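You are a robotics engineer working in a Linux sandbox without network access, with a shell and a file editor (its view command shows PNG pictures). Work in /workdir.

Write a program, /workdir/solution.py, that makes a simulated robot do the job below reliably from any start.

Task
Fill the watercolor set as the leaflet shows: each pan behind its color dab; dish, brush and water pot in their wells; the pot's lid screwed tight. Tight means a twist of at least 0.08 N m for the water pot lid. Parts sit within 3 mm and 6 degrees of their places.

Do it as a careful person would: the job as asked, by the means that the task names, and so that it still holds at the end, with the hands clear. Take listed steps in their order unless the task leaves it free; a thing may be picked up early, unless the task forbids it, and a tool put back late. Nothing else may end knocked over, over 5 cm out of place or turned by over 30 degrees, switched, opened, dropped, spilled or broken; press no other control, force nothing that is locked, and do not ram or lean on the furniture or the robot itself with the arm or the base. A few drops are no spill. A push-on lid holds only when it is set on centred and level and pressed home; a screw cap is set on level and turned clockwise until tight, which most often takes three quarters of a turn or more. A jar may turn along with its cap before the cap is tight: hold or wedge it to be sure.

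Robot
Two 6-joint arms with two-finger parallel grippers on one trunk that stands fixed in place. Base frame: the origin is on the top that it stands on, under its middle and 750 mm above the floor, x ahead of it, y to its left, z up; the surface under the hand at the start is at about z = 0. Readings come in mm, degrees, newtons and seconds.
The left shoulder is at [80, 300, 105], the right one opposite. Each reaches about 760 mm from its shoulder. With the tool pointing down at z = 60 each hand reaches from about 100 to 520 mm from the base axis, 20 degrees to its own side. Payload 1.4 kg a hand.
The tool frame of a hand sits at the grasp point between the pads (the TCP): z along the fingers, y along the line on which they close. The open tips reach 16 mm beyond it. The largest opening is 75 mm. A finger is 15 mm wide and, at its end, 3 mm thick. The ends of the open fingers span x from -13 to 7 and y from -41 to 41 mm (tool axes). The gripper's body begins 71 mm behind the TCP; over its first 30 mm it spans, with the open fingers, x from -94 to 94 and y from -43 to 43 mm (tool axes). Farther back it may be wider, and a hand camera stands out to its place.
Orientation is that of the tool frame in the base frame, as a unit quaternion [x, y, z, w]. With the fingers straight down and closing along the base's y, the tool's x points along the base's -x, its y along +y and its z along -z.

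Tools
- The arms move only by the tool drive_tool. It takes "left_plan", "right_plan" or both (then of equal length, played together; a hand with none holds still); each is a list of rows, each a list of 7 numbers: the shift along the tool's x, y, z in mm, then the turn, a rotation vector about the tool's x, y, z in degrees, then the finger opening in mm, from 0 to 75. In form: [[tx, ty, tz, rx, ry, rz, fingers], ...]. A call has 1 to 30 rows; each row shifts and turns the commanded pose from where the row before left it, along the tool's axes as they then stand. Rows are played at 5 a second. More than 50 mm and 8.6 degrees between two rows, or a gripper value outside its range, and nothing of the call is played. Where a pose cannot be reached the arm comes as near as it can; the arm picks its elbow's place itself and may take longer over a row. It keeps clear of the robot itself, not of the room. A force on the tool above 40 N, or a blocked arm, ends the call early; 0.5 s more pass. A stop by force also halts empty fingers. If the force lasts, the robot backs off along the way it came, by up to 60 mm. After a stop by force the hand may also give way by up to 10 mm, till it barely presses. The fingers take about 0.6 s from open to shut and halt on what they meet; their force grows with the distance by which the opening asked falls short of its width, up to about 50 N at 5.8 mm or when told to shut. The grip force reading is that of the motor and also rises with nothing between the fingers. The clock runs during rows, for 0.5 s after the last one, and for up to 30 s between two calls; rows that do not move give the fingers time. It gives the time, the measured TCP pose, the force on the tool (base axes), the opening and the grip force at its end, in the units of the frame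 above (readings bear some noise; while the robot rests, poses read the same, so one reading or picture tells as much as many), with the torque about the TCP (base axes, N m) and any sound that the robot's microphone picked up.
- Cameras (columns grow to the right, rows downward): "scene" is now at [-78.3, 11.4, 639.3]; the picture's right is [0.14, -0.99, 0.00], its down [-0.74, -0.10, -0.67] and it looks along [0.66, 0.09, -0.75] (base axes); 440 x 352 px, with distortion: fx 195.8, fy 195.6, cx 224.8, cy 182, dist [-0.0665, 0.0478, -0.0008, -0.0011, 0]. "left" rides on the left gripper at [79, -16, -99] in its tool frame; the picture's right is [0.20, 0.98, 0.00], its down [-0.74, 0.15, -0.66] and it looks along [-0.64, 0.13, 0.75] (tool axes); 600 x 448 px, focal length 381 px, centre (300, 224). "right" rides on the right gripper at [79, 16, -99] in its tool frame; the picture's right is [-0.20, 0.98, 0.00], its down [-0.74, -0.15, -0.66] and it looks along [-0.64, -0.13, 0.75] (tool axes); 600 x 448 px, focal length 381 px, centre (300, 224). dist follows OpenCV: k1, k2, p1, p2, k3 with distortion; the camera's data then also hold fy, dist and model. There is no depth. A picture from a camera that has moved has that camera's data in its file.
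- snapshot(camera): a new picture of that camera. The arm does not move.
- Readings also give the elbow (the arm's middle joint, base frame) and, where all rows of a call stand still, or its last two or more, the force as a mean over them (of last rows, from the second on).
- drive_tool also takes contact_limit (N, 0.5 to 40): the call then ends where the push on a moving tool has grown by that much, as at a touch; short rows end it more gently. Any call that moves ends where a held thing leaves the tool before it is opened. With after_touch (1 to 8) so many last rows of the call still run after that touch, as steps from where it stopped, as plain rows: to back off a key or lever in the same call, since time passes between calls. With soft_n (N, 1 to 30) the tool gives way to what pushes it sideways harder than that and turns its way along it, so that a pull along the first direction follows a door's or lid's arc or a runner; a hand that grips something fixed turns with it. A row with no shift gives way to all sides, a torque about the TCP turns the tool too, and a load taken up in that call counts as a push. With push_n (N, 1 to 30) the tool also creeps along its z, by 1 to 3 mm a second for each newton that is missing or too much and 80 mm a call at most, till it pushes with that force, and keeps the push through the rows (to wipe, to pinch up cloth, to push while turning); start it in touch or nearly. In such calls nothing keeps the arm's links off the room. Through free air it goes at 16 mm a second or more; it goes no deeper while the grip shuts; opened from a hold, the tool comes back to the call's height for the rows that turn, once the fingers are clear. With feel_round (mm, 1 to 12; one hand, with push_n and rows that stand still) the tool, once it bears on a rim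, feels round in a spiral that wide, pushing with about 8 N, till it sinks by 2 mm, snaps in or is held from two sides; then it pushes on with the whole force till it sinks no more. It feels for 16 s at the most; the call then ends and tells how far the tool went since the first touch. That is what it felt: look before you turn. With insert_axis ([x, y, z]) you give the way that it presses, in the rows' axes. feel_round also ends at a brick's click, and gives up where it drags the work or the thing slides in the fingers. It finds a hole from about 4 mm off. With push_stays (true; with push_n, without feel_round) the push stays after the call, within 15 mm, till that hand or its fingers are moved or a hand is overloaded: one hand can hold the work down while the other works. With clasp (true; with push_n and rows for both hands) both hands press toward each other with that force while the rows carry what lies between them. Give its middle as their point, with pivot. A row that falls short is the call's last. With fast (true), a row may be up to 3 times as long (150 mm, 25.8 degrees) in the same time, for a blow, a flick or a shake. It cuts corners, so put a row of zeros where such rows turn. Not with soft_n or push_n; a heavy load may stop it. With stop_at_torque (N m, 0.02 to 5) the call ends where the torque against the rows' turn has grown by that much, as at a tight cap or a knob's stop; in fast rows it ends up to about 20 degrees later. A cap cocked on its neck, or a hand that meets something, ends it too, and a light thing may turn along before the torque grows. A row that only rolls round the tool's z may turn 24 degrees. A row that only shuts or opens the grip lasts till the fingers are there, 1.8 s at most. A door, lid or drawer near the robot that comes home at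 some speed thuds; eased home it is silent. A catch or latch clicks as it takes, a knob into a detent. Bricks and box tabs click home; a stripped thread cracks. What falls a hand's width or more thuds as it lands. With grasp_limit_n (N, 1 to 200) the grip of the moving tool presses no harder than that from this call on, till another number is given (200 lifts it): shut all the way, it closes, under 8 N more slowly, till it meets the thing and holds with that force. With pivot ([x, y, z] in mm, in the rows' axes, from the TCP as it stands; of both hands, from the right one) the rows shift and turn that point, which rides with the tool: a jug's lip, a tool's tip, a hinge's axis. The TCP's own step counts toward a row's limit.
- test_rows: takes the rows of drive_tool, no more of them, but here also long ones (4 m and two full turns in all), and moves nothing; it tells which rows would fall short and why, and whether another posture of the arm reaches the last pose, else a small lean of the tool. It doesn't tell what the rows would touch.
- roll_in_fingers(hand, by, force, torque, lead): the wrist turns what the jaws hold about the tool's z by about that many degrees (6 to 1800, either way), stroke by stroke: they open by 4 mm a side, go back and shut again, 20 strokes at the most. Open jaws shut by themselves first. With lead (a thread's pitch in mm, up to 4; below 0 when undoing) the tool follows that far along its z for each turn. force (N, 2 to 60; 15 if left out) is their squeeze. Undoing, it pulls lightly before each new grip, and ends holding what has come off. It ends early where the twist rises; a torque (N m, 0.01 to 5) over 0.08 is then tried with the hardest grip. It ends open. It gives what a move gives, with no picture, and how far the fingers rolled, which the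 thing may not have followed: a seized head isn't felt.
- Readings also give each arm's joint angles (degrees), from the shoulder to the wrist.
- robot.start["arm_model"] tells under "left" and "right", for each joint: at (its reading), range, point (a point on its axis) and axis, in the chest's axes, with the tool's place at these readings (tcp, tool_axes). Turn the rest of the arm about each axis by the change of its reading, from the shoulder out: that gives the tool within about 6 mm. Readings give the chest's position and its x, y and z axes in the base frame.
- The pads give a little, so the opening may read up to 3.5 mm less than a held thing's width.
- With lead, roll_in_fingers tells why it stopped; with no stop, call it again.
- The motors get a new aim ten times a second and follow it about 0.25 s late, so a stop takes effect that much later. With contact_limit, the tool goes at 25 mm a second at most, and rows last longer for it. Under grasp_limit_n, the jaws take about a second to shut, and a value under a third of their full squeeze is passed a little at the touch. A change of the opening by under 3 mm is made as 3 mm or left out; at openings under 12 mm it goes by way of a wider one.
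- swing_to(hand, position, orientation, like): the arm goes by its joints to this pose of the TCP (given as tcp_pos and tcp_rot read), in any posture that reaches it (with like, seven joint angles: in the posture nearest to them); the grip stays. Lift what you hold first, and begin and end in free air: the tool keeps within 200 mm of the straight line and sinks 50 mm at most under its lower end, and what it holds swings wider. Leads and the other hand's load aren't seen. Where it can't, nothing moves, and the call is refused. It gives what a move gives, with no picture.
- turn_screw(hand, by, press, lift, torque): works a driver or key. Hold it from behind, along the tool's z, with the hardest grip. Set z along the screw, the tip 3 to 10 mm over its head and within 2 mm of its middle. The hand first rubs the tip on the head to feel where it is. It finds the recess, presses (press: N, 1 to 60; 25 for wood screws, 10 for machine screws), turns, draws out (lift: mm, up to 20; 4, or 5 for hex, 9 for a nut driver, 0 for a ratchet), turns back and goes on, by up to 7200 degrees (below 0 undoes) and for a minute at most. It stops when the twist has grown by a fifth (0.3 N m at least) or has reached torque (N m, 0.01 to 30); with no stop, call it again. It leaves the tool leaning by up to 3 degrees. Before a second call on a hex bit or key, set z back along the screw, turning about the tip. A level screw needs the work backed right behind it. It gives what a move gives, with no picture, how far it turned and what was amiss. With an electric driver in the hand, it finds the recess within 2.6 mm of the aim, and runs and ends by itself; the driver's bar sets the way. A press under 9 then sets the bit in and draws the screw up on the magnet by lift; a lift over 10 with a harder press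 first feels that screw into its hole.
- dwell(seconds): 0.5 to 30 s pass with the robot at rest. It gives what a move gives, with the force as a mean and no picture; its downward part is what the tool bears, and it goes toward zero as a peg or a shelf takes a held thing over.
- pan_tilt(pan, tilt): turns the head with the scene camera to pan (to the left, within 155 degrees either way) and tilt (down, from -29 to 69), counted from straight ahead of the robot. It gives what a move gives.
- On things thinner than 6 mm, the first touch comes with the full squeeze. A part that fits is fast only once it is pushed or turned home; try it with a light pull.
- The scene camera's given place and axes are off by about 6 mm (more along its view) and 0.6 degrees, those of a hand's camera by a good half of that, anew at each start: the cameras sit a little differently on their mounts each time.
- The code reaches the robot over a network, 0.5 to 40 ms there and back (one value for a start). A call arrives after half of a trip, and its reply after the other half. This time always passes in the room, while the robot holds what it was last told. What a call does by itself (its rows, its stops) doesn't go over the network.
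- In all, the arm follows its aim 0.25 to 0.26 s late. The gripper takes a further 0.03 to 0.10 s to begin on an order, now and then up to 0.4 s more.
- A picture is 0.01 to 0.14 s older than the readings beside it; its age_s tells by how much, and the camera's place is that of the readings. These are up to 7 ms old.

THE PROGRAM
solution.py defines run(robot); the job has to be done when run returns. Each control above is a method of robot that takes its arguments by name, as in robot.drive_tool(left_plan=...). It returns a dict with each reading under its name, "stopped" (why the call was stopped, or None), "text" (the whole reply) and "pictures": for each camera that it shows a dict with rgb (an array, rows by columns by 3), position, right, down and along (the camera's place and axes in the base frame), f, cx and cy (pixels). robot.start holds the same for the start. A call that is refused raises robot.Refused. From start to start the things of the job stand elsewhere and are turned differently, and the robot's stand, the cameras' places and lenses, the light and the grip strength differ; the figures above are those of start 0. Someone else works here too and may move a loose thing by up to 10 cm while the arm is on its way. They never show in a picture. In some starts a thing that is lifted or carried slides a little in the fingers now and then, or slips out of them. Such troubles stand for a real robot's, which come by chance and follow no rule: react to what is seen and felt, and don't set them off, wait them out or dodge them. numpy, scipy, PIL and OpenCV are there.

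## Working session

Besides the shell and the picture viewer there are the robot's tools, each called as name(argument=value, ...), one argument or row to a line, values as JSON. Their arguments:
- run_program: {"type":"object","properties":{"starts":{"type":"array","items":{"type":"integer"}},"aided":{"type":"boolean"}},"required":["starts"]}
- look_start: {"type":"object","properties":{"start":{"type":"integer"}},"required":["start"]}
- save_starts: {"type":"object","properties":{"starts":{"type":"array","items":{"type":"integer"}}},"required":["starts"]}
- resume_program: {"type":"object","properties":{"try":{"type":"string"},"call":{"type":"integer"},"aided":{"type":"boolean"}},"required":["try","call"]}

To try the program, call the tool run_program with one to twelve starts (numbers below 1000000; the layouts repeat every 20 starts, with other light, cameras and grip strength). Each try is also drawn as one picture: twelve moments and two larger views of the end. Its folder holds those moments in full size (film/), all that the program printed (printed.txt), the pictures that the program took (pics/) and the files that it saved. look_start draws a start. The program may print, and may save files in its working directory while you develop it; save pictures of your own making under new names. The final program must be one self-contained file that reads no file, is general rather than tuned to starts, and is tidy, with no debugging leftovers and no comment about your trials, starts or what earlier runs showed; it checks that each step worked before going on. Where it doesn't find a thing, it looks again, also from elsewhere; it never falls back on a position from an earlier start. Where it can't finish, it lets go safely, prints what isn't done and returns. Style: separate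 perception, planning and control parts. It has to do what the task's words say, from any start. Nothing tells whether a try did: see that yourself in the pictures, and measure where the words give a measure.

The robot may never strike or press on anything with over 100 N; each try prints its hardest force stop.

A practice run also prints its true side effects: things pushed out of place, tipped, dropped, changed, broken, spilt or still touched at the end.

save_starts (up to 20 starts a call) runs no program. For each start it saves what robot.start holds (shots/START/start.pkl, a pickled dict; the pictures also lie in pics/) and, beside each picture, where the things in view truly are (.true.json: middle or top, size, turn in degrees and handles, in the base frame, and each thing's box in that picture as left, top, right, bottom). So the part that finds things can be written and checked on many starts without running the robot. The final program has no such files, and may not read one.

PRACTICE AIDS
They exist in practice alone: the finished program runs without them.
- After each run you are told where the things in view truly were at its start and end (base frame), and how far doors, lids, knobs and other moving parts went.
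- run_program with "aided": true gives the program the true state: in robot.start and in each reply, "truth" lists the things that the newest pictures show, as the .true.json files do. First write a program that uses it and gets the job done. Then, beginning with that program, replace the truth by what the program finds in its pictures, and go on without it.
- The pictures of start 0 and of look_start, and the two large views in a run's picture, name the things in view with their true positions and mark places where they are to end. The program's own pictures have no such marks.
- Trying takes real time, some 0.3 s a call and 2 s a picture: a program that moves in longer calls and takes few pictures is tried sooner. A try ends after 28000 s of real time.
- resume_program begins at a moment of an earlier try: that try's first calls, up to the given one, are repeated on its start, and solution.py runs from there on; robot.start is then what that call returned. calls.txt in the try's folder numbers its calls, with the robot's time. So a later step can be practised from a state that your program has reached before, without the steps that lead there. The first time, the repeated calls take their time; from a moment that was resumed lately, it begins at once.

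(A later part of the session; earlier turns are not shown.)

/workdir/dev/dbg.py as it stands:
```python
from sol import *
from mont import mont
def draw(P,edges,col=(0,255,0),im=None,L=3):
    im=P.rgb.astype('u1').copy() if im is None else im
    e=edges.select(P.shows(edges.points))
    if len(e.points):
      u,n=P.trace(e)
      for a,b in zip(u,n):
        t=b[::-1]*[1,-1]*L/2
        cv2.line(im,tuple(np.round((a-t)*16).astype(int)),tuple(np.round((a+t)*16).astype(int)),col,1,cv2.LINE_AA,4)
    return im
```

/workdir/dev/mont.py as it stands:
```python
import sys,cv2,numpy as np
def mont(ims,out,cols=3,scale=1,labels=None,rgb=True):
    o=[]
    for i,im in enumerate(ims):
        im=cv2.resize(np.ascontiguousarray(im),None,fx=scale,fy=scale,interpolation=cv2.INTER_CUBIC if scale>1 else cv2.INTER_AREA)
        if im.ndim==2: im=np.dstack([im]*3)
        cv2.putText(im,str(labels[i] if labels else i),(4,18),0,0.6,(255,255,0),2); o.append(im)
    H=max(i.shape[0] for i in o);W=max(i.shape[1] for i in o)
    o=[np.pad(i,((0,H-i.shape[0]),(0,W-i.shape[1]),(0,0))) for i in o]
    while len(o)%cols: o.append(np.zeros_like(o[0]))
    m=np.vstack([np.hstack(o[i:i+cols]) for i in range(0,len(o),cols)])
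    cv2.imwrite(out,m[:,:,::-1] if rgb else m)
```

run_program(
  starts=[1,5,7,14],
  aided=true,
)

```text
start 1: the program ran to its end; ended at 328 s after 165 calls; force stops 0; side effects: none; picture: runs/015_start1/film.png
truly, at the start (base frame, mm): large watercolor pan middle [380.0, 440.0, 19.0], turned -68.0 degrees; large watercolor pan middle [297.0, -80.0, 19.0], turned -10.0 degrees; square water pot middle [133.0, -145.0, 18.0], turned 126.0 degrees; large watercolor pan middle [220.0, 310.0, 19.0], turned -99.0 degrees; large watercolor pan middle [397.0, 367.0, 19.0], turned 7.0 degrees; short wash brush middle [409.0, 120.0, 23.0], turned -90.0 degrees; large watercolor pan middle [220.0, -70.0, 19.0], turned -95.0 degrees; large watercolor pan middle [220.0, 375.0, 19.0], turned -94.0 degrees; large watercolor pan middle [380.0, -70.0, 19.0], turned -110.0 degrees; large watercolor pan middle [300.0, 310.0, 19.0], turned -110.0 degrees; small mixing dish middle [174.0, -232.0, 20.0], turned -69.0 degrees; large watercolor pan middle [300.0, 375.0, 19.0], turned -102.0 degrees; large watercolor pan middle [380.0, 310.0, 19.0], turned -76.0 degrees; water pot lid middle [338.0, -310.0, 18.0], turned -13.0 degrees; watercolor board middle [305.0, 120.0, 12.0], turned -90.0 degrees; wooden pan holder middle [285.0, 120.0, 21.0], turned -90.0 degrees
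truly, at the end (base frame, mm): large watercolor pan middle [380.0, 440.0, 19.0], turned -68.0 degrees; large watercolor pan middle [300.0, 440.0, 19.0], turned -77.0 degrees; large watercolor pan middle [297.0, -80.0, 19.0], turned -10.0 degrees; square water pot middle [133.0, -145.0, 18.0], turned 126.0 degrees; large watercolor pan middle [220.0, 310.0, 19.0], turned -99.0 degrees; large watercolor pan middle [397.0, 367.0, 19.0], turned 7.0 degrees; short wash brush middle [409.0, 120.0, 23.0], turned -90.0 degrees; large watercolor pan middle [220.0, -70.0, 19.0], turned -95.0 degrees; large watercolor pan middle [220.0, 375.0, 19.0], turned -94.0 degrees; large watercolor pan middle [220.0, 440.0, 19.0], turned -83.0 degrees; large watercolor pan middle [380.0, -70.0, 19.0], turned -110.0 degrees; large watercolor pan middle [300.0, 310.0, 19.0], turned -110.0 degrees; small mixing dish middle [174.0, -232.0, 20.0], turned -69.0 degrees; large watercolor pan middle [300.0, 375.0, 19.0], turned -102.0 degrees; large watercolor pan middle [380.0, 310.0, 19.0], turned -76.0 degrees; water pot lid middle [338.0, -310.0, 18.0], turned -13.0 degrees
done [False, np.False_] 165

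start 5: the program ran to its end; ended at 351 s after 178 calls; force stops 0; side effects: none; picture: runs/015_start5/film.png
truly, at the start (base frame, mm): large watercolor pan middle [380.0, 440.0, 19.0], turned -68.0 degrees; large watercolor pan middle [315.0, 426.0, 19.0], turned -39.0 degrees; large watercolor pan middle [300.0, -70.0, 19.0], turned -89.0 degrees; square water pot middle [314.0, -134.0, 33.0], turned 87.0 degrees; large watercolor pan middle [220.0, 310.0, 19.0], turned -99.0 degrees; large watercolor pan middle [380.0, 375.0, 19.0], turned -110.0 degrees; short wash brush middle [409.0, 120.0, 23.0], turned -90.0 degrees; large watercolor pan middle [220.0, -70.0, 19.0], turned -95.0 degrees; large watercolor pan middle [220.0, 375.0, 19.0], turned -94.0 degrees; large watercolor pan middle [380.0, -70.0, 19.0], turned -110.0 degrees; large watercolor pan middle [300.0, 310.0, 19.0], turned -110.0 degrees; small mixing dish middle [205.0, -216.0, 20.0], turned 36.0 degrees; large watercolor pan middle [300.0, 375.0, 19.0], turned -102.0 degrees; large watercolor pan middle [380.0, 310.0, 19.0], turned -76.0 degrees; water pot lid middle [322.0, -326.0, 15.0], turned -39.0 degrees; watercolor board middle [305.0, 120.0, 12.0], turned -90.0 degrees
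truly, at the end (base frame, mm): large watercolor pan middle [315.0, 426.0, 19.0], turned -39.0 degrees; large watercolor pan middle [300.0, -70.0, 19.0], turned -89.0 degrees; square water pot middle [323.0, 22.0, 39.0], turned 91.0 degrees; large watercolor pan middle [220.0, 310.0, 19.0], turned -99.0 degrees; short wash brush middle [409.0, 120.0, 23.0], turned -90.0 degrees; large watercolor pan middle [220.0, -70.0, 19.0], turned -95.0 degrees; large watercolor pan middle [220.0, 440.0, 19.0], turned -83.0 degrees; large watercolor pan middle [380.0, -70.0, 19.0], turned -110.0 degrees; large watercolor pan middle [300.0, 310.0, 19.0], turned -110.0 degrees; small mixing dish middle [205.0, -216.0, 20.0], turned 36.0 degrees; large watercolor pan middle [300.0, 375.0, 19.0], turned -102.0 degrees; large watercolor pan middle [380.0, 310.0, 19.0], turned -76.0 degrees; water pot lid middle [323.0, 22.0, 57.0], turned -63.0 degrees; wooden pan holder middle [285.0, 120.0, 21.0], turned -90.0 degrees; watercolor board middle [305.0, 120.0, 12.0], turned -90.0 degrees; watercolor set leaflet middle [580.0, 96.0, 133.0], turned -92.0 degrees
done [True, True] 178

start 7: the program ran to its end; ended at 292 s after 147 calls; force stops 0; side effects: none; picture: runs/015_start7/film.png
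truly, at the start (base frame, mm): large watercolor pan middle [330.0, 540.0, 19.0], turned -68.0 degrees; large watercolor pan middle [250.0, 540.0, 19.0], turned -77.0 degrees; large watercolor pan middle [250.0, 30.0, 19.0], turned -89.0 degrees; square water pot middle [258.0, -124.0, 33.0], turned -95.0 degrees; large watercolor pan middle [170.0, 410.0, 19.0], turned -99.0 degrees; large watercolor pan middle [322.0, 488.0, 19.0], turned -75.0 degrees; short wash brush middle [359.0, 220.0, 23.0], turned -90.0 degrees; large watercolor pan middle [162.0, 45.0, 19.0], turned 50.0 degrees; large watercolor pan middle [170.0, 475.0, 19.0], turned -94.0 degrees; large watercolor pan middle [170.0, 540.0, 19.0], turned -83.0 degrees; large watercolor pan middle [330.0, 30.0, 19.0], turned -110.0 degrees; large watercolor pan middle [250.0, 410.0, 19.0], turned -110.0 degrees; small mixing dish middle [146.0, -90.0, 20.0], turned -12.0 degrees; large watercolor pan middle [250.0, 475.0, 19.0], turned -102.0 degrees; large watercolor pan middle [330.0, 410.0, 19.0], turned -76.0 degrees; water pot lid middle [286.0, -192.0, 18.0], turned 15.0 degrees
truly, at the end (base frame, mm): large watercolor pan middle [330.0, 540.0, 19.0], turned -68.0 degrees; large watercolor pan middle [250.0, 540.0, 19.0], turned -77.0 degrees; large watercolor pan middle [250.0, 30.0, 19.0], turned -89.0 degrees; square water pot middle [273.0, 122.0, 39.0], turned -89.0 degrees; large watercolor pan middle [322.0, 488.0, 19.0], turned -75.0 degrees; short wash brush middle [359.0, 220.0, 23.0], turned -90.0 degrees; large watercolor pan middle [162.0, 45.0, 19.0], turned 50.0 degrees; large watercolor pan middle [330.0, 30.0, 19.0], turned -110.0 degrees; large watercolor pan middle [250.0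, 410.0, 19.0], turned -110.0 degrees; small mixing dish middle [146.0, -90.0, 20.0], turned -12.0 degrees; large watercolor pan middle [250.0, 475.0, 19.0], turned -102.0 degrees; large watercolor pan middle [330.0, 410.0, 19.0], turned -76.0 degrees; water pot lid middle [273.0, 122.0, 57.0], turned -13.0 degrees; wooden pan holder middle [235.0, 220.0, 21.0], turned -90.0 degrees; watercolor board middle [255.0, 220.0, 12.0], turned -90.0 degrees; watercolor set leaflet middle [509.0, 304.0, 133.0], turned -90.0 degrees
done [True, True] 147

start 14: the program ran to its end; ended at 304 s after 134 calls; force stops 0; side effects: none; picture: runs/015_start14/film.png
truly, at the start (base frame, mm): large watercolor pan middle [380.0, 490.0, 19.0], turned -68.0 degrees; large watercolor pan middle [300.0, -20.0, 19.0], turned -89.0 degrees; square water pot middle [123.0, -76.0, 18.0], turned -32.0 degrees; large watercolor pan middle [220.0, 360.0, 19.0], turned -99.0 degrees; large watercolor pan middle [380.0, 425.0, 19.0], turned -110.0 degrees; short wash brush middle [409.0, 170.0, 23.0], turned -90.0 degrees; large watercolor pan middle [225.0, -29.0, 19.0], turned 113.0 degrees; large watercolor pan middle [220.0, 490.0, 19.0], turned -83.0 degrees; large watercolor pan middle [380.0, -20.0, 19.0], turned -110.0 degrees; large watercolor pan middle [300.0, 360.0, 19.0], turned -110.0 degrees; small mixing dish middle [229.0, -243.0, 20.0], turned -177.0 degrees; large watercolor pan middle [380.0, 360.0, 19.0], turned -76.0 degrees; water pot lid middle [362.0, -188.0, 18.0], turned 175.0 degrees; watercolor board middle [305.0, 170.0, 12.0], turned -90.0 degrees; wooden pan holder middle [285.0, 170.0, 21.0], turned -90.0 degrees; watercolor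 set leaflet middle [561.0, 71.0, 133.0], turned -92.0 degrees
truly, at the end (base frame, mm): large watercolor pan middle [380.0, 490.0, 19.0], turned -68.0 degrees; large watercolor pan middle [300.0, 490.0, 19.0], turned -77.0 degrees; large watercolor pan middle [300.0, -20.0, 19.0], turned -89.0 degrees; square water pot middle [123.0, -76.0, 18.0], turned -32.0 degrees; large watercolor pan middle [220.0, 360.0, 19.0], turned -99.0 degrees; large watercolor pan middle [380.0, 425.0, 19.0], turned -110.0 degrees; short wash brush middle [409.0, 170.0, 23.0], turned -90.0 degrees; large watercolor pan middle [225.0, -29.0, 19.0], turned 113.0 degrees; large watercolor pan middle [220.0, 425.0, 19.0], turned -94.0 degrees; large watercolor pan middle [380.0, -20.0, 19.0], turned -110.0 degrees; large watercolor pan middle [300.0, 360.0, 19.0], turned -110.0 degrees; small mixing dish middle [229.0, -243.0, 20.0], turned -177.0 degrees; large watercolor pan middle [300.0, 425.0, 19.0], turned -102.0 degrees; large watercolor pan middle [380.0, 360.0, 19.0], turned -76.0 degrees; water pot lid middle [362.0, -188.0, 18.0], turned 175.0 degrees; wooden pan holder middle [285.0, 170.0, 21.0], turned -90.0 degrees
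water pot: the water pot is not as it was seen before
water pot: the water pot is not as it was seen before
water pot: the water pot is not as it was seen before
done [False, np.False_] 134
```

```bash
cd /workdir; for s in 1 14; do echo == $s; grep -nE "FILL|RECOVER|PLAN|pot|STOP|SHORT" runs/015_start$s/log.txt | cut -c1-170 | head -50; done; for s in 5 7; do echo == $s; sed -n '/FILL lid/,$p' runs/015_start$s/log.txt | cut -c1-170 | head -42; done
```

```text
== 1
166:[ 99   180s] FILL water pot
269:[165   328s] FILL lid
== 14
167:[104   227s] FILL water pot
180:[113   251s]      new water pot [-162.5 -246.5   18. ] y-21 t90 ERR[-0.5 -0.5 -0. ] dy11.3 tt90 rinf
184:[115   254s]      upd water pot [-162.9 -247.    16.8] y-43 t92 ERR[-0.9 -1.  -1.2] dy-11.1 tt90 r232
185:[115   254s] PLAN water pot: left w36.0 water pot [-162.9 -247.    16.8] y-43 t92 ERR[-0.9 -1.  -1.2] dy-11.1 tt90 tilt 8->10 rest [  -0.5 -225.5   30. ] cpu 0.2
189:[117   260s] RECOVER the water pot is not as it was seen before
193:[119   264s]      upd water pot [-162.4 -246.1   18.1] y-165 t90 ERR[-0.4 -0.1  0.1] dy-42.5 tt90 r205
194:[119   264s] PLAN water pot: right w36.0 water pot [-162.4 -246.1   18.1] y-165 t90 ERR[-0.4 -0.1  0.1] dy-42.5 tt90 tilt 10->10 rest [ -79.5 -314.5   30. ] cpu 0.2
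200:[124   280s]      GONE water pot [-162.4 -246.1   18.1] y-165 t90 ERR[-0.4 -0.1  0.1] dy-42.5 tt90
201:[124   280s] RECOVER the water pot is not as it was seen before
205:[126   286s]      new water pot [-164.  -245.3   15.2] y-37 t94 ERR[-2.   0.7 -2.8] dy-5.2 tt90 rinf
209:[128   290s]      upd water pot [-164.1 -245.2   14.8] y-36 t94 ERR[-2.1  0.8 -3.2] dy-4.1 tt90 r229
210:[128   290s] PLAN water pot: right w36.0 water pot [-164.1 -245.2   14.8] y-36 t94 ERR[-2.1  0.8 -3.2] dy-4.1 tt90 tilt 6->10 rest [ -79.5 -314.5   30. ] cpu 0.3
214:[130   295s] RECOVER the water pot is not as it was seen before
221:[134   304s]      GONE water pot [-164.1 -245.2   14.8] y-36 t94 ERR[-2.1  0.8 -3.2] dy-4.1 tt90
222:[134   304s] FILL lid
== 5
[110   217s] FILL lid
[110   217s] PLAN lid: right w33.0 lid [  38.6 -446.2   12.3] y-91 t36 ERR[ 1.3 -0.2 -2.7] dy0.0 tt38 tilt 27->10 rest [ -65. -240.   12.] cpu 0.1
[112   230s]    follow 21 err [ 0.3 -0.7 -1.4 -0.2 -0.   0.2] F [-0.7 -0.8  0.1] gap 57.8
[112   230s]    settle 0 calls err [ 0.3 -0.7 -1.4 -0.2 -0.   0.2] F [-0.7 -0.8  0.1]
[113   230s] look right pic46 at [  35.2 -468.7   56.8] sup 0.99 n 27 corr [-0.6  0.6 -0.4  0.   0.1  0. ] cpu 1.3 parts 16
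[113   230s]      upd lid [  37.2 -446.2   13.1] y-91 t36 ERR[-0.1 -0.2 -1.9] dy0.0 tt38 r169
[114   232s]    settle 1 calls err [-0.7 -0.5 -1.1  0.1  0.1  0.1] F [ 0.7  0.1 -0.1]
[117   236s]    settle 3 calls err [-0.2  0.6 -0.6 -0.1 -0.  -0.2] F [ 1.1 -0.9  0.7]
[118   237s]    grip gap 31.9
[120   242s]    follow 14 err [ 0.8 -0.2  0.5  0.1 -0.   0.1] F [ 0.3 -1.2  1. ] gap 31.9
[120   242s]    settle 0 calls err [ 0.8 -0.2  0.5  0.1 -0.   0.1] F [ 0.3 -1.2  1. ]
[121   242s] look right pic47 at [ -67.9 -240.    47.3] sup 0.99 n 60 corr [-0.5  0.2  0.  -0.   0.1  0.1] cpu 0.2 parts 15
[121   242s]      upd pan [ -64.5 -189.9   18.7] y-5 t0 ERR[ 0.2  0.1 -0.3] dy-0.2 tt0 r151
[121   242s]      upd dish [ -79.5 -336.4   19.6] y7 t0 ERR[ 0.2 -0.4 -0.4] dy0.0 tt0 r181
[121   242s]      held lid [ -65.7 -240.1   35.7] y0 t2 ERR[-0.  -0.1 -0.3] dy0.0 tt2 d [ 0.9 -0.2 -1.3  0.6  1.4 -0.2] sup 0.91 n 46
[123   244s]    settle 2 calls err [ 0.3 -0.7  0.3 -0.2  0.   0.3] F [-0.1 -0.5  0.1]
[124   245s]    settle 1 calls err [ 0.   0.8  0.5  0.1  0.  -0.2] F [-0.4 -0.5  1.1]
[124   245s]    release [ 0.   0.8  0.5  0.1  0.  -0.2]
[126   247s]    follow 2 err [ 0.   0.9 -1.  -0.   0.1 -0. ] F [ 0.6  0.6 -0.1] gap 45.9
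[128   248s] look right pic48 at [ -72.7 -238.5   67. ] sup 0.98 n 67 corr [ 0.2 -0.4  0.1  0.   0.  -0.1] cpu 0.1 parts 16
[128   248s]      upd pan [ -64.5 -190.    18.7] y-5 t0 ERR[ 0.2  0.  -0.3] dy-0.1 tt0 r169
[128   248s]      upd lid [ -65.2 -239.2   17.8] y-5 t0 ERR[-0.5 -0.2 -0.2] dy0.0 tt0 r168
[128   248s] PLAN lid: left w33.0 lid [ -65.2 -239.2   17.8] y-5 t0 ERR[-0.5 -0.2 -0.2] dy0.0 tt0 tilt 0->0 rest None cpu 0.0
[129   252s]    follow 14 err [-0.8  0.3 -0.7 -0.1 -0.3 -0.4] F [-1.4  0.7 -0.2] gap 29.7
[129   252s]    settle 0 calls err [-0.8  0.3 -0.7 -0.1 -0.3 -0.4] F [-1.4  0.7 -0.2]
[131   260s]    follow 30 err [-0.5  0.4 -0.7  0.2 -0.1  0.1] F [ 0.9 -1.8  0.3] gap 54.0
[131   260s]    settle 0 calls err [-0.5  0.4 -0.7  0.2 -0.1  0.1] F [ 0.9 -1.8  0.3]
[132   260s] look left pic49 at [ -64.7 -238.5   68.1] sup 0.99 n 30 corr [ 0.5  0.1 -0.4  0.2 -0.1  0.1] cpu 1.0 parts 16
[132   260s]      upd pan [ -65.2 -190.4   19. ] y-5 t0 ERR[-0.5 -0.4  0. ] dy-0.4 tt0 r162
[132   260s]      upd lid [ -65.5 -239.5   18. ] y-11 t0 ERR[-0.8 -0.5 -0. ] dy0.0 tt0 r165
[135   263s]    settle 3 calls err [-0.  -0.4  0.8 -0.1 -0.1 -0. ] F [-0.2 -0.6  0.4]
[137   266s]    settle 2 calls err [-0.1 -0.   0.  -0.  -0.  -0. ] F [-0.2  1.9 -0.4]
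[138   267s]    grip gap 31.9
[140   273s]    follow 12 err [-0.1 -1.8 -0.8  0.1  0.2 -0.5] F [-0.1 -0.4  0.7] gap 31.9
[140   273s]    settle 0 calls err [-0.1 -1.8 -0.8  0.1  0.2 -0.5] F [-0.1 -0.4  0.7]
[141   273s] look left pic50 at [  37.3 -100.    93. ] sup 0.97 n 93 corr [-0.6 -0.4  0.  -0.   0.1 -0. ] cpu 0.1 parts 15
[141   273s]      held lid [  37.3 -100.3   79.9] y-91 t1 ERR[-0.  -0.3 -0.1] dy0.0 tt0 d [ 0.   0.1  0.3 -0.   0.4  0. ] sup 0.95 n 45
[144   276s]    settle 3 calls err [-0.2  0.2 -0.9  0.2  0.2 -0. ] F [ 0.9 -1.6 -0.4]
[145   276s] look left pic51 at [ 37.8 -97.7  79. ] sup 0.95 n 87 corr [-0.1 -0.1  0.   0.   0.  -0.1] cpu 0.2 parts 15
[145   276s]      held lid [ 37.8 -98.2  65.7] y-90 t0 ERR[ 0.5 -0.2 -0.3] dy0.0 tt0 d [-0.2  0.   0.2 -0.  -0.   0. ] sup 0.95 n 45
[147   278s] look left pic52 at [ 38.1 -97.9  73.9] sup 0.96 n 86 corr [-0.2  0.1  0.2  0.   0.  -0. ] cpu 0.1 parts 15
[147   278s]      held lid [ 38.  -98.4  60.7] y-90 t0 ERR[-0.3 -0.4 -0.3] dy0.0 tt0 d [-0.1  0.   0.1 -0.  -0.1  0. ] sup 0.95 n 45
== 7
[ 76   144s] FILL lid
[ 76   144s] PLAN lid: right w33.0 lid [  51.2 -411.1   16. ] y-1 t3 ERR[-0.1  0.9 -2. ] dy0.0 tt0 tilt 3->0 rest [ -65. -240.   12.] cpu 0.1
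[ 77   151s]    follow 22 err [-1.3 -1.2 -1.1 -0.1  0.  -0.1] F [0.7 0.4 0.3] gap 29.7
[ 77   151s]    settle 0 calls err [-1.3 -1.2 -1.1 -0.1  0.  -0.1] F [0.7 0.4 0.3]
[ 78   154s]    follow 10 err [ 0.  -0.1  0.4 -0.4  0.2 -0.4] F [-0.2  0.6  1. ] gap 58.0
[ 78   154s]    settle 0 calls err [ 0.  -0.1  0.4 -0.4  0.2 -0.4] F [-0.2  0.6  1. ]
[ 79   154s] look right pic31 at [  53.2 -410.5   67.9] sup 1.00 n 22 corr [0. 0. 0. 0. 0. 0.] cpu 0.1 parts 16
[ 79   154s]      upd lid [  51.6 -412.3   17.9] y2 t0 ERR[ 0.3 -0.3 -0.1] dy0.0 tt0 r163
[ 80   155s]    settle 1 calls err [ 0.2  0.2 -0.3  0.1  0.2 -0.3] F [0.9 1.4 0.3]
[ 82   157s]    settle 2 calls err [ 0.1  0.3  0.2 -0.   0.1  0.1] F [-1.2  0.4 -0.4]
[ 83   159s]    grip gap 32.0
[ 85   163s]    follow 13 err [-0.2 -2.1  1.  -0.1  0.   0.5] F [-0.6  1.1  0.6] gap 32.0
[ 85   163s]    settle 0 calls err [-0.2 -2.1  1.  -0.1  0.   0.5] F [-0.6  1.1  0.6]
[ 86   163s] look right pic32 at [ -66.1 -242.    48.6] sup 0.99 n 35 corr [-0.6  0.1 -0.1 -0.1 -0.  -0. ] cpu 0.1 parts 15
[ 86   163s]      upd pan [ -72.9 -175.    18.8] y141 t0 ERR[-0.2  0.  -0.2] dy0.6 tt0 r147
[ 86   163s]      upd dish [ -88.6 -310.4   19.4] y-2 t0 ERR[ 0.1 -0.4 -0.6] dy0.0 tt0 r156
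[ 86   163s]      held lid [ -65.2 -242.    35. ] y0 t0 ERR[-0.5 -0.   0. ] dy0.0 tt0 d [-0.6 -0.  -0.1  0.1  0.1 -0. ] sup 0.89 n 45
[ 88   166s]    settle 2 calls err [ 0.2 -0.7 -0.2 -0.1 -0.1 -0.1] F [ 0.7  0.6 -0.3]
[ 89   167s]    settle 1 calls err [-0.9 -0.5  0.1  0.  -0.1  0. ] F [0.1 0.2 0. ]
[ 89   167s]    release [-0.9 -0.5  0.1  0.  -0.1  0. ]
[ 91   169s]    follow 2 err [-1.  -0.8 -4.  -0.1  0.   0.1] F [ 0.6 -0.5 -1.1] gap 46.0
[ 93   170s] look right pic33 at [ -67.1 -241.6   65.5] sup 1.00 n 35 corr [ 0.5 -0.3  0.  -0.1  0.  -0.1] cpu 0.2 parts 16
[ 93   170s]      upd pan [ -72.9 -175.2   19.1] y141 t0 ERR[-0.2 -0.2  0.1] dy0.5 tt0 r162
[ 93   170s]      upd dish [ -88.7 -310.8   19.5] y-3 t0 ERR[ 0.  -0.8 -0.5] dy0.0 tt0 r170
[ 93   170s]      upd lid [ -65.1 -241.    18. ] y1 t0 ERR[-0.4  0.   0. ] dy0.0 tt0 r159
[ 93   170s] PLAN lid: left w33.0 lid [ -65.1 -241.    18. ] y1 t0 ERR[-0.4  0.   0. ] dy0.0 tt0 tilt 0->0 rest None cpu 0.0
[ 94   175s]    follow 19 err [-1.7  0.5  0.2 -0.  -0.  -0.1] F [-1.  -0.3  0.1] gap 31.5
[ 94   175s]    settle 0 calls err [-1.7  0.5  0.2 -0.  -0.  -0.1] F [-1.  -0.3  0.1]
[ 96   187s]    follow 28 err [-0.   0.1  0.6 -0.3  0.   0.1] F [-0.5 -0.9  0.5] gap 57.5
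[ 96   187s]    settle 0 calls err [-0.   0.1  0.6 -0.3  0.   0.1] F [-0.5 -0.9  0.5]
[ 97   187s] look left pic34 at [ -64.4 -240.6   69.9] sup 0.99 n 31 corr [ 0.3  0.2 -0.3  0.2 -0.1  0.1] cpu 1.8 parts 16
[ 97   187s]      upd pan [ -73.3 -175.1   18.9] y140 t0 ERR[-0.6 -0.1 -0.1] dy0.4 tt0 r184
[ 97   187s]      upd lid [ -65.4 -240.8   17.9] y-2 t0 ERR[-0.7  0.2 -0.1] dy0.0 tt0 r175
[ 99   191s]    settle 2 calls err [-0.2 -0.6  0.1 -0.2 -0.2  0.2] F [ 0.1  0.5 -1. ]
[101   193s]    settle 2 calls err [ 0.5 -0.2 -0.2 -0.1  0.4 -0.1] F [-0.6  1.5  0.2]
[102   195s]    grip gap 32.0
[105   206s]    follow 22 err [ 1.8 -0.9 -2.6  0.   0.3 -0.5] F [ 0.7 -0.1  0.1] gap 32.0
[105   206s]    settle 0 calls err [ 1.8 -0.9 -2.6  0.   0.3 -0.5] F [ 0.7 -0.1  0.1]
[106   206s] look left pic35 at [ 38.5 -99.5  91.6] sup 0.97 n 198 corr [-0.7 -0.5 -0.1  0.1  0.  -0.1] cpu 1.1 parts 15
[106   206s]      held lid [ 38.8 -99.4  78.2] y-1 t0 ERR[-0.5 -0.4 -0.8] dy0.0 tt0 d [ 0.3  0.1  0.1  0.1  0.2 -0. ] sup 0.89 n 44
[109   210s]    settle 3 calls err [-0.  -0.2 -1.8  0.1  0.2 -0. ] F [ 1.2 -0.3 -0.4]
[110   210s] look left pic36 at [ 38.  -97.9  78.4] sup 0.95 n 187 corr [ 0.4  0.5 -0.   0.  -0.   0.1] cpu 1.1 parts 15
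```

```bash
cd /workdir; cat dev/t7.py; sed -n '/FILL water/,$p' runs/015_start14/log.txt | grep -E "look|pot" | cut -c1-150; echo; sed -n '/FILL water/,/FILL lid/p' runs/015_start1/log.txt | grep -E "look" | cut -c1-75 | head -32; grep -n "pot" runs/013_start1/log.txt | cut -c1-170 | head -12
```

```text
from ds import *
import sys
run=sys.argv[1]; ims=[]
for k in map(int,sys.argv[2:]):
    P,l=pic(run,k); im=overlay(P,[(SH[a[0]],a[1]) for a in l['after'] if np.linalg.norm(a[1][:3,3]-P.eye)<330])
    if l['load']: im=overlay(P,[(SH[l['load']],l['camera']@inverse(l['mount'])@l['held'])],(255,0,255),im)
    ims.append(im)
mont(ims,'/workdir/v/a.png',min(3,len(ims)) if len(ims)!=4 else 2,1,sys.argv[2:])
[104   227s] FILL water pot
[106   234s] look left pic47 at [104.8  40.2 100. ] sup 0.95 n 84 corr [0.  0.4 0.  0.  0.1 0. ] cpu 0.1 parts 15
[108   238s] look left pic48 at [ -1.5 320.6 101.2] sup 1.00 n 46 corr [-0.1  0.2 -0.   0.  -0.   0. ] cpu 1.0 parts 15
[110   242s] look left pic49 at [-35.2 438.1 100.6] sup 1.00 n 27 corr [ 0.1 -0.8 -0.4 -0.1 -0.   0. ] cpu 1.2 parts 15
[113   251s] look left pic50 at [ -35.7 -159.8  101.5] sup 0.99 n 79 corr [-0.   0.2  0.2  0.1 -0.   0.1] cpu 1.2 parts 16
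[113   251s]      new water pot [-162.5 -246.5   18. ] y-21 t90 ERR[-0.5 -0.5 -0. ] dy11.3 tt90 rinf
[115   254s] look left pic51 at [-103.3 -239.2  126.2] sup 1.00 n 25 corr [ 0.5 -0.  -0.1  0.  -0.1  0. ] cpu 1.1 parts 16
[115   254s]      upd water pot [-162.9 -247.    16.8] y-43 t92 ERR[-0.9 -1.  -1.2] dy-11.1 tt90 r232
[115   254s] PLAN water pot: left w36.0 water pot [-162.9 -247.    16.8] y-43 t92 ERR[-0.9 -1.  -1.2] dy-11.1 tt90 tilt 8->10 rest [  -0.5 -225.5   30
[117   260s] look left pic52 at [-157.5 -250.1   71. ] sup 0.99 n 35 corr [ 0.8 -0.1  0.1 -0.  -0.   0.1] cpu 2.0 parts 16
[117   260s] RECOVER the water pot is not as it was seen before
[119   264s] look left pic53 at [-141.5 -200.8   99.4] sup 0.96 n 138 corr [-0.6 -0.5 -0.4  0.   0.1 -0.1] cpu 1.1 parts 16
[119   264s]      upd water pot [-162.4 -246.1   18.1] y-165 t90 ERR[-0.4 -0.1  0.1] dy-42.5 tt90 r205
[119   264s] PLAN water pot: right w36.0 water pot [-162.4 -246.1   18.1] y-165 t90 ERR[-0.4 -0.1  0.1] dy-42.5 tt90 tilt 10->10 rest [ -79.5 -314.5  
[124   280s] look right pic54 at [-152.7 -251.3   70.3] sup 1.00 n 31 corr [ 0.2 -0.  -0.1 -0.   0.  -0.1] cpu 2.5 parts 15
[124   280s]      GONE water pot [-162.4 -246.1   18.1] y-165 t90 ERR[-0.4 -0.1  0.1] dy-42.5 tt90
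[124   280s] RECOVER the water pot is not as it was seen before
[126   286s] look right pic55 at [ -70.2 -239.4   99.9] sup 0.96 n 96 corr [-0.7  0.2 -0.2  0.  -0.   0.1] cpu 2.2 parts 16
[126   286s]      new water pot [-164.  -245.3   15.2] y-37 t94 ERR[-2.   0.7 -2.8] dy-5.2 tt90 rinf
[128   290s] look right pic56 at [ -69.1 -239.   100.2] sup 0.96 n 92 corr [-0.1  0.   0.   0.1 -0.   0.1] cpu 1.8 parts 16
[128   290s]      upd water pot [-164.1 -245.2   14.8] y-36 t94 ERR[-2.1  0.8 -3.2] dy-4.1 tt90 r229
[128   290s] PLAN water pot: right w36.0 water pot [-164.1 -245.2   14.8] y-36 t94 ERR[-2.1  0.8 -3.2] dy-4.1 tt90 tilt 6->10 rest [ -79.5 -314.5   30
[130   295s] look right pic57 at [-157.1 -248.7   67.2] sup 1.00 n 28 corr [ 0.9 -0.  -0.1 -0.1 -0.  -0.2] cpu 2.8 parts 16
[130   295s] RECOVER the water pot is not as it was seen before
[132   300s] look right pic58 at [-105.7 -240.3  100.5] sup 0.90 n 263 corr [-0.8 -0.5  0.1 -0.1  0.  -0. ] cpu 1.6 parts 16
[134   304s] look right pic59 at [ -68.2 -318.5   99.5] sup 0.82 n 134 corr [-0.1 -0.2  0.1 -0.1 -0.1 -0.1] cpu 1.4 parts 15
[134   304s]      GONE water pot [-164.1 -245.2   14.8] y-36 t94 ERR[-2.1  0.8 -3.2] dy-4.1 tt90

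[101   183s] look right pic47 at [   0.6 -240.1  100.2] sup 0.98 n 196 corr
[103   186s] look right pic48 at [-102.1 -359.2   99.5] sup 0.87 n 32 corr 
[105   191s] look right pic49 at [ -70.2 -359.    99.5] sup 1.00 n 36 corr 
[107   196s] look right pic50 at [ 104.5 -200.5  125.8] sup 0.99 n 72 corr 
[109   201s] look right pic51 at [-104.2  -41.7   99.3] sup 0.95 n 337 corr
[111   204s] look right pic52 at [  35.  -119.1  101. ] sup 0.97 n 131 corr
[114   211s] look left pic53 at [ -1. 239. 100.] sup 0.95 n 62 corr [ 0.3 -
[116   214s] look left pic54 at [-141.   319.7   99.8] sup 1.00 n 33 corr [
[118   221s] look left pic55 at [-143.7    1.6  101.5] sup 0.88 n 225 corr 
[120   226s] look left pic56 at [ 69.6 157.8  99.9] sup 0.98 n 88 corr [-0.
[122   230s] look left pic57 at [ -1.3 399.1 100.5] sup 1.00 n 39 corr [-0.
[124   233s] look left pic58 at [-34.6 479.4 100.5] sup 1.00 n 15 corr [0. 
[127   239s] look right pic59 at [ -34.2 -400.9  100.2] sup 1.00 n 33 corr 
[129   241s] look right pic60 at [ -69.1 -479.7   99.3] sup 0.99 n 17 corr 
[132   249s] look right pic61 at [-104.2 -239.2   99.5] sup 1.00 n 82 corr 
[134   254s] look right pic62 at [-104.4  -40.1   99.4] sup 0.96 n 268 corr
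[137   264s] look left pic63 at [-71.4 199.8  99.8] sup 0.95 n 54 corr [ 0.
[139   268s] look left pic64 at [-36.4 276.6  99.3] sup 1.00 n 45 corr [ 0.
[141   272s] look left pic65 at [-35.7 478.9 101.1] sup 0.00 n 0 corr [0. 0
[143   276s] look left pic66 at [ 33.7 396.   99. ] sup 1.00 n 44 corr [ 0.
[145   281s] look left pic67 at [-106.5   82.3  102.2] sup 0.95 n 284 corr 
[148   288s] look right pic68 at [  69.4 -401.1  125.5] sup 1.00 n 32 corr 
[150   291s] look right pic69 at [ -69.2 -438.    98.4] sup 1.00 n 21 corr 
[152   295s] look right pic70 at [ -34.7 -202.4   99.7] sup 0.97 n 228 corr
[154   303s] look right pic71 at [-103.8 -318.8  100.3] sup 1.00 n 37 corr 
[157   311s] look left pic72 at [102.6 120.  101. ] sup 0.96 n 67 corr [-0.
[159   315s] look left pic73 at [-105.7    1.3  100.1] sup 0.96 n 319 corr 
[161   319s] look left pic74 at [ 68.6 -81.6 127.4] sup 0.98 n 163 corr [-0
[163   325s] look left pic75 at [ 33.8 319.8 101.6] sup 0.99 n 51 corr [-0.
[165   328s] look left pic76 at [ 70.4 438.1  99.8] sup 1.00 n 30 corr [ 0.
109:[ 89   171s]      new water pot [-152.4 -265.4   17.5] y-90 t90 ERR[-0.4 -0.4 -0.5] dy-35.8 tt90 rinf
113:[ 91   174s]      upd water pot [-152.5 -265.4   17.7] y-91 t90 ERR[-0.5 -0.4 -0.3] dy-37.2 tt90 r196
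368:[330   602s]      GONE water pot [-152.5 -265.4   17.7] y-91 t90 ERR[-0.5 -0.4 -0.3] dy-37.2 tt90
394:[356   652s]      new water pot [-152.7 -265.1   18.1] y-140 t90 ERR[-0.7 -0.1  0.1] dy3.5 tt90 rinf
397:[358   656s]      upd water pot [-152.5 -265.4   17.8] y-103 t90 ERR[-0.5 -0.4 -0.2] dy40.9 tt90 r193
430:[388   707s] FILL water pot
431:[388   707s] PLAN water pot: right w36.0 water pot [-152.5 -265.4   17.8] y-103 t90 ERR[-0.5 -0.4 -0.2] dy40.9 tt90 tilt 20->50 rest [ -65. -190.   12.] cpu 0.8
435:[392   721s]      upd water pot [-152.7 -265.    18. ] y146 t90 ERR[-0.7  0.   0. ] dy19.5 tt90 r166
441:[400   738s]      held water pot [ -66.5 -191.1   48.6] y-75 t21 ERR[-0.5 -0.1  0.6] dy-0.7 tt21 d [ 0.1 -0.1 -0.1  0.1 -0.1 -0. ] sup 0.89 n 71
448:[408   748s]      new water pot [ -63.  -199.3   33.1] y14 t0 ERR[-0.  -0.3  0.1] dy0.1 tt0 rinf
449:[408   748s]      GONE water pot [ -65.  -190.    32.5] y-75 t0 ERR[-2.   9.  -0.5] dy1.0 tt0
452:[410   754s]      upd water pot [ -62.7 -199.5   32.8] y14 t0 ERR[ 0.3 -0.5 -0.2] dy0.1 tt0 r193
```

```bash
cd /workdir/dev; cat ds.py; python3 t7.py 015_start14 50 51 52 53 54 55 56 57 58
```

```text
import pickle,glob,cv2,os,functools
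from sol import *
from dbg import draw
from mont import mont
np.set_printoptions(precision=2,suppress=True,linewidth=200)
SH={s.name:s for s in (PAN,DISH,BRUSH,POT,LID)}
NAMES={'large watercolor pan':PAN,'square water pot':POT,'small mixing dish':DISH,'short wash brush':BRUSH,'water pot lid':LID}
@functools.cache
def rec(run):
    d=glob.glob(f'/workdir/runs/{run}')[0]
    r=pickle.load(open(d+'/rec.pkl','rb')); r['dir']=d; r['by']={l['pic']:l for l in r['looks']}; r['files']=sorted((f for f in glob.glob(d+'/pics/*.png') if '/000_' not in f),key=lambda f:int(os.path.basename(f).split('_')[0])); return r
def data(run,pic):
    r=rec(run); l=r['by'][pic]
    snaps=[i+1 for i,c in enumerate(r['calls']) if c[0]=='snapshot']; n=snaps[pic-1]
    d=dict(r['calls'][n-1][2]['pictures'][l['hand']]); d['rgb']=cv2.imread(r['files'][pic-1])[:,:,::-1].copy(); return d
def pic(run,k):
    l=rec(run)['by'][k]; P=Picture(data(run,k),l['camera']); tool=l['camera']@inverse(l['mount'])
    gap=l['gap'] if not l['load'] else np.ptp(place_points(l['held'],SH[l['load']].corners)[:,1])
    P.blockers=[Solid(place_points(tool,c),1.2) for c in finger_pieces(gap)]
    return P,l
def overlay(P,parts,col=(0,255,0),im=None):
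    for sh,fr in parts:
        im=draw(P,sh.edges(place_points(inverse(fr),P.eye)).placed(fr),col,im)
    return P.rgb.astype('u1') if im is None else im
def crop(P,im,pt,r=60,z=3):
    u=P.project(pt).astype(int); im=np.pad(im,((r*3,r*3),(r*3,r*3),(0,0))); u=np.clip(u,-r,[600+r,448+r])+3*r
    return cv2.resize(im[u[1]-r:u[1]+r,u[0]-r:u[0]+r],None,fx=z,fy=z,interpolation=cv2.INTER_CUBIC)
def truths(l):
    out=[]
    for x in l['truth'] or []:
        sh=NAMES.get(x['name'])
        if sh is None: continue
        mid=np.array(x['centre'])-l['origin']
        if sh is BRUSH: mid=mid+[0.3,0,0]
        R=turn((0,0,x['yaw']+(90 if sh is PAN else 0)))
        out.append((sh,sh.at(mid,R),x['tilt'] if sh is not BRUSH else 0))
    return out
def share(P,sh,fr,others=()):
    pts=sh.edges(place_points(inverse(fr),P.eye)).placed(fr).points
    pts=pts[pts[:,2]>ground_height(*place_points(fr,sh.middle)[:2])-1]
    s=P.shows(pts)&in_sight(pts,P.eye,[HOLDER_SOLID]+[Solid(place_points(f,o.corners),0) for o,f,_ in others if f is not fr])
    return s.mean() if len(pts) else 0
```

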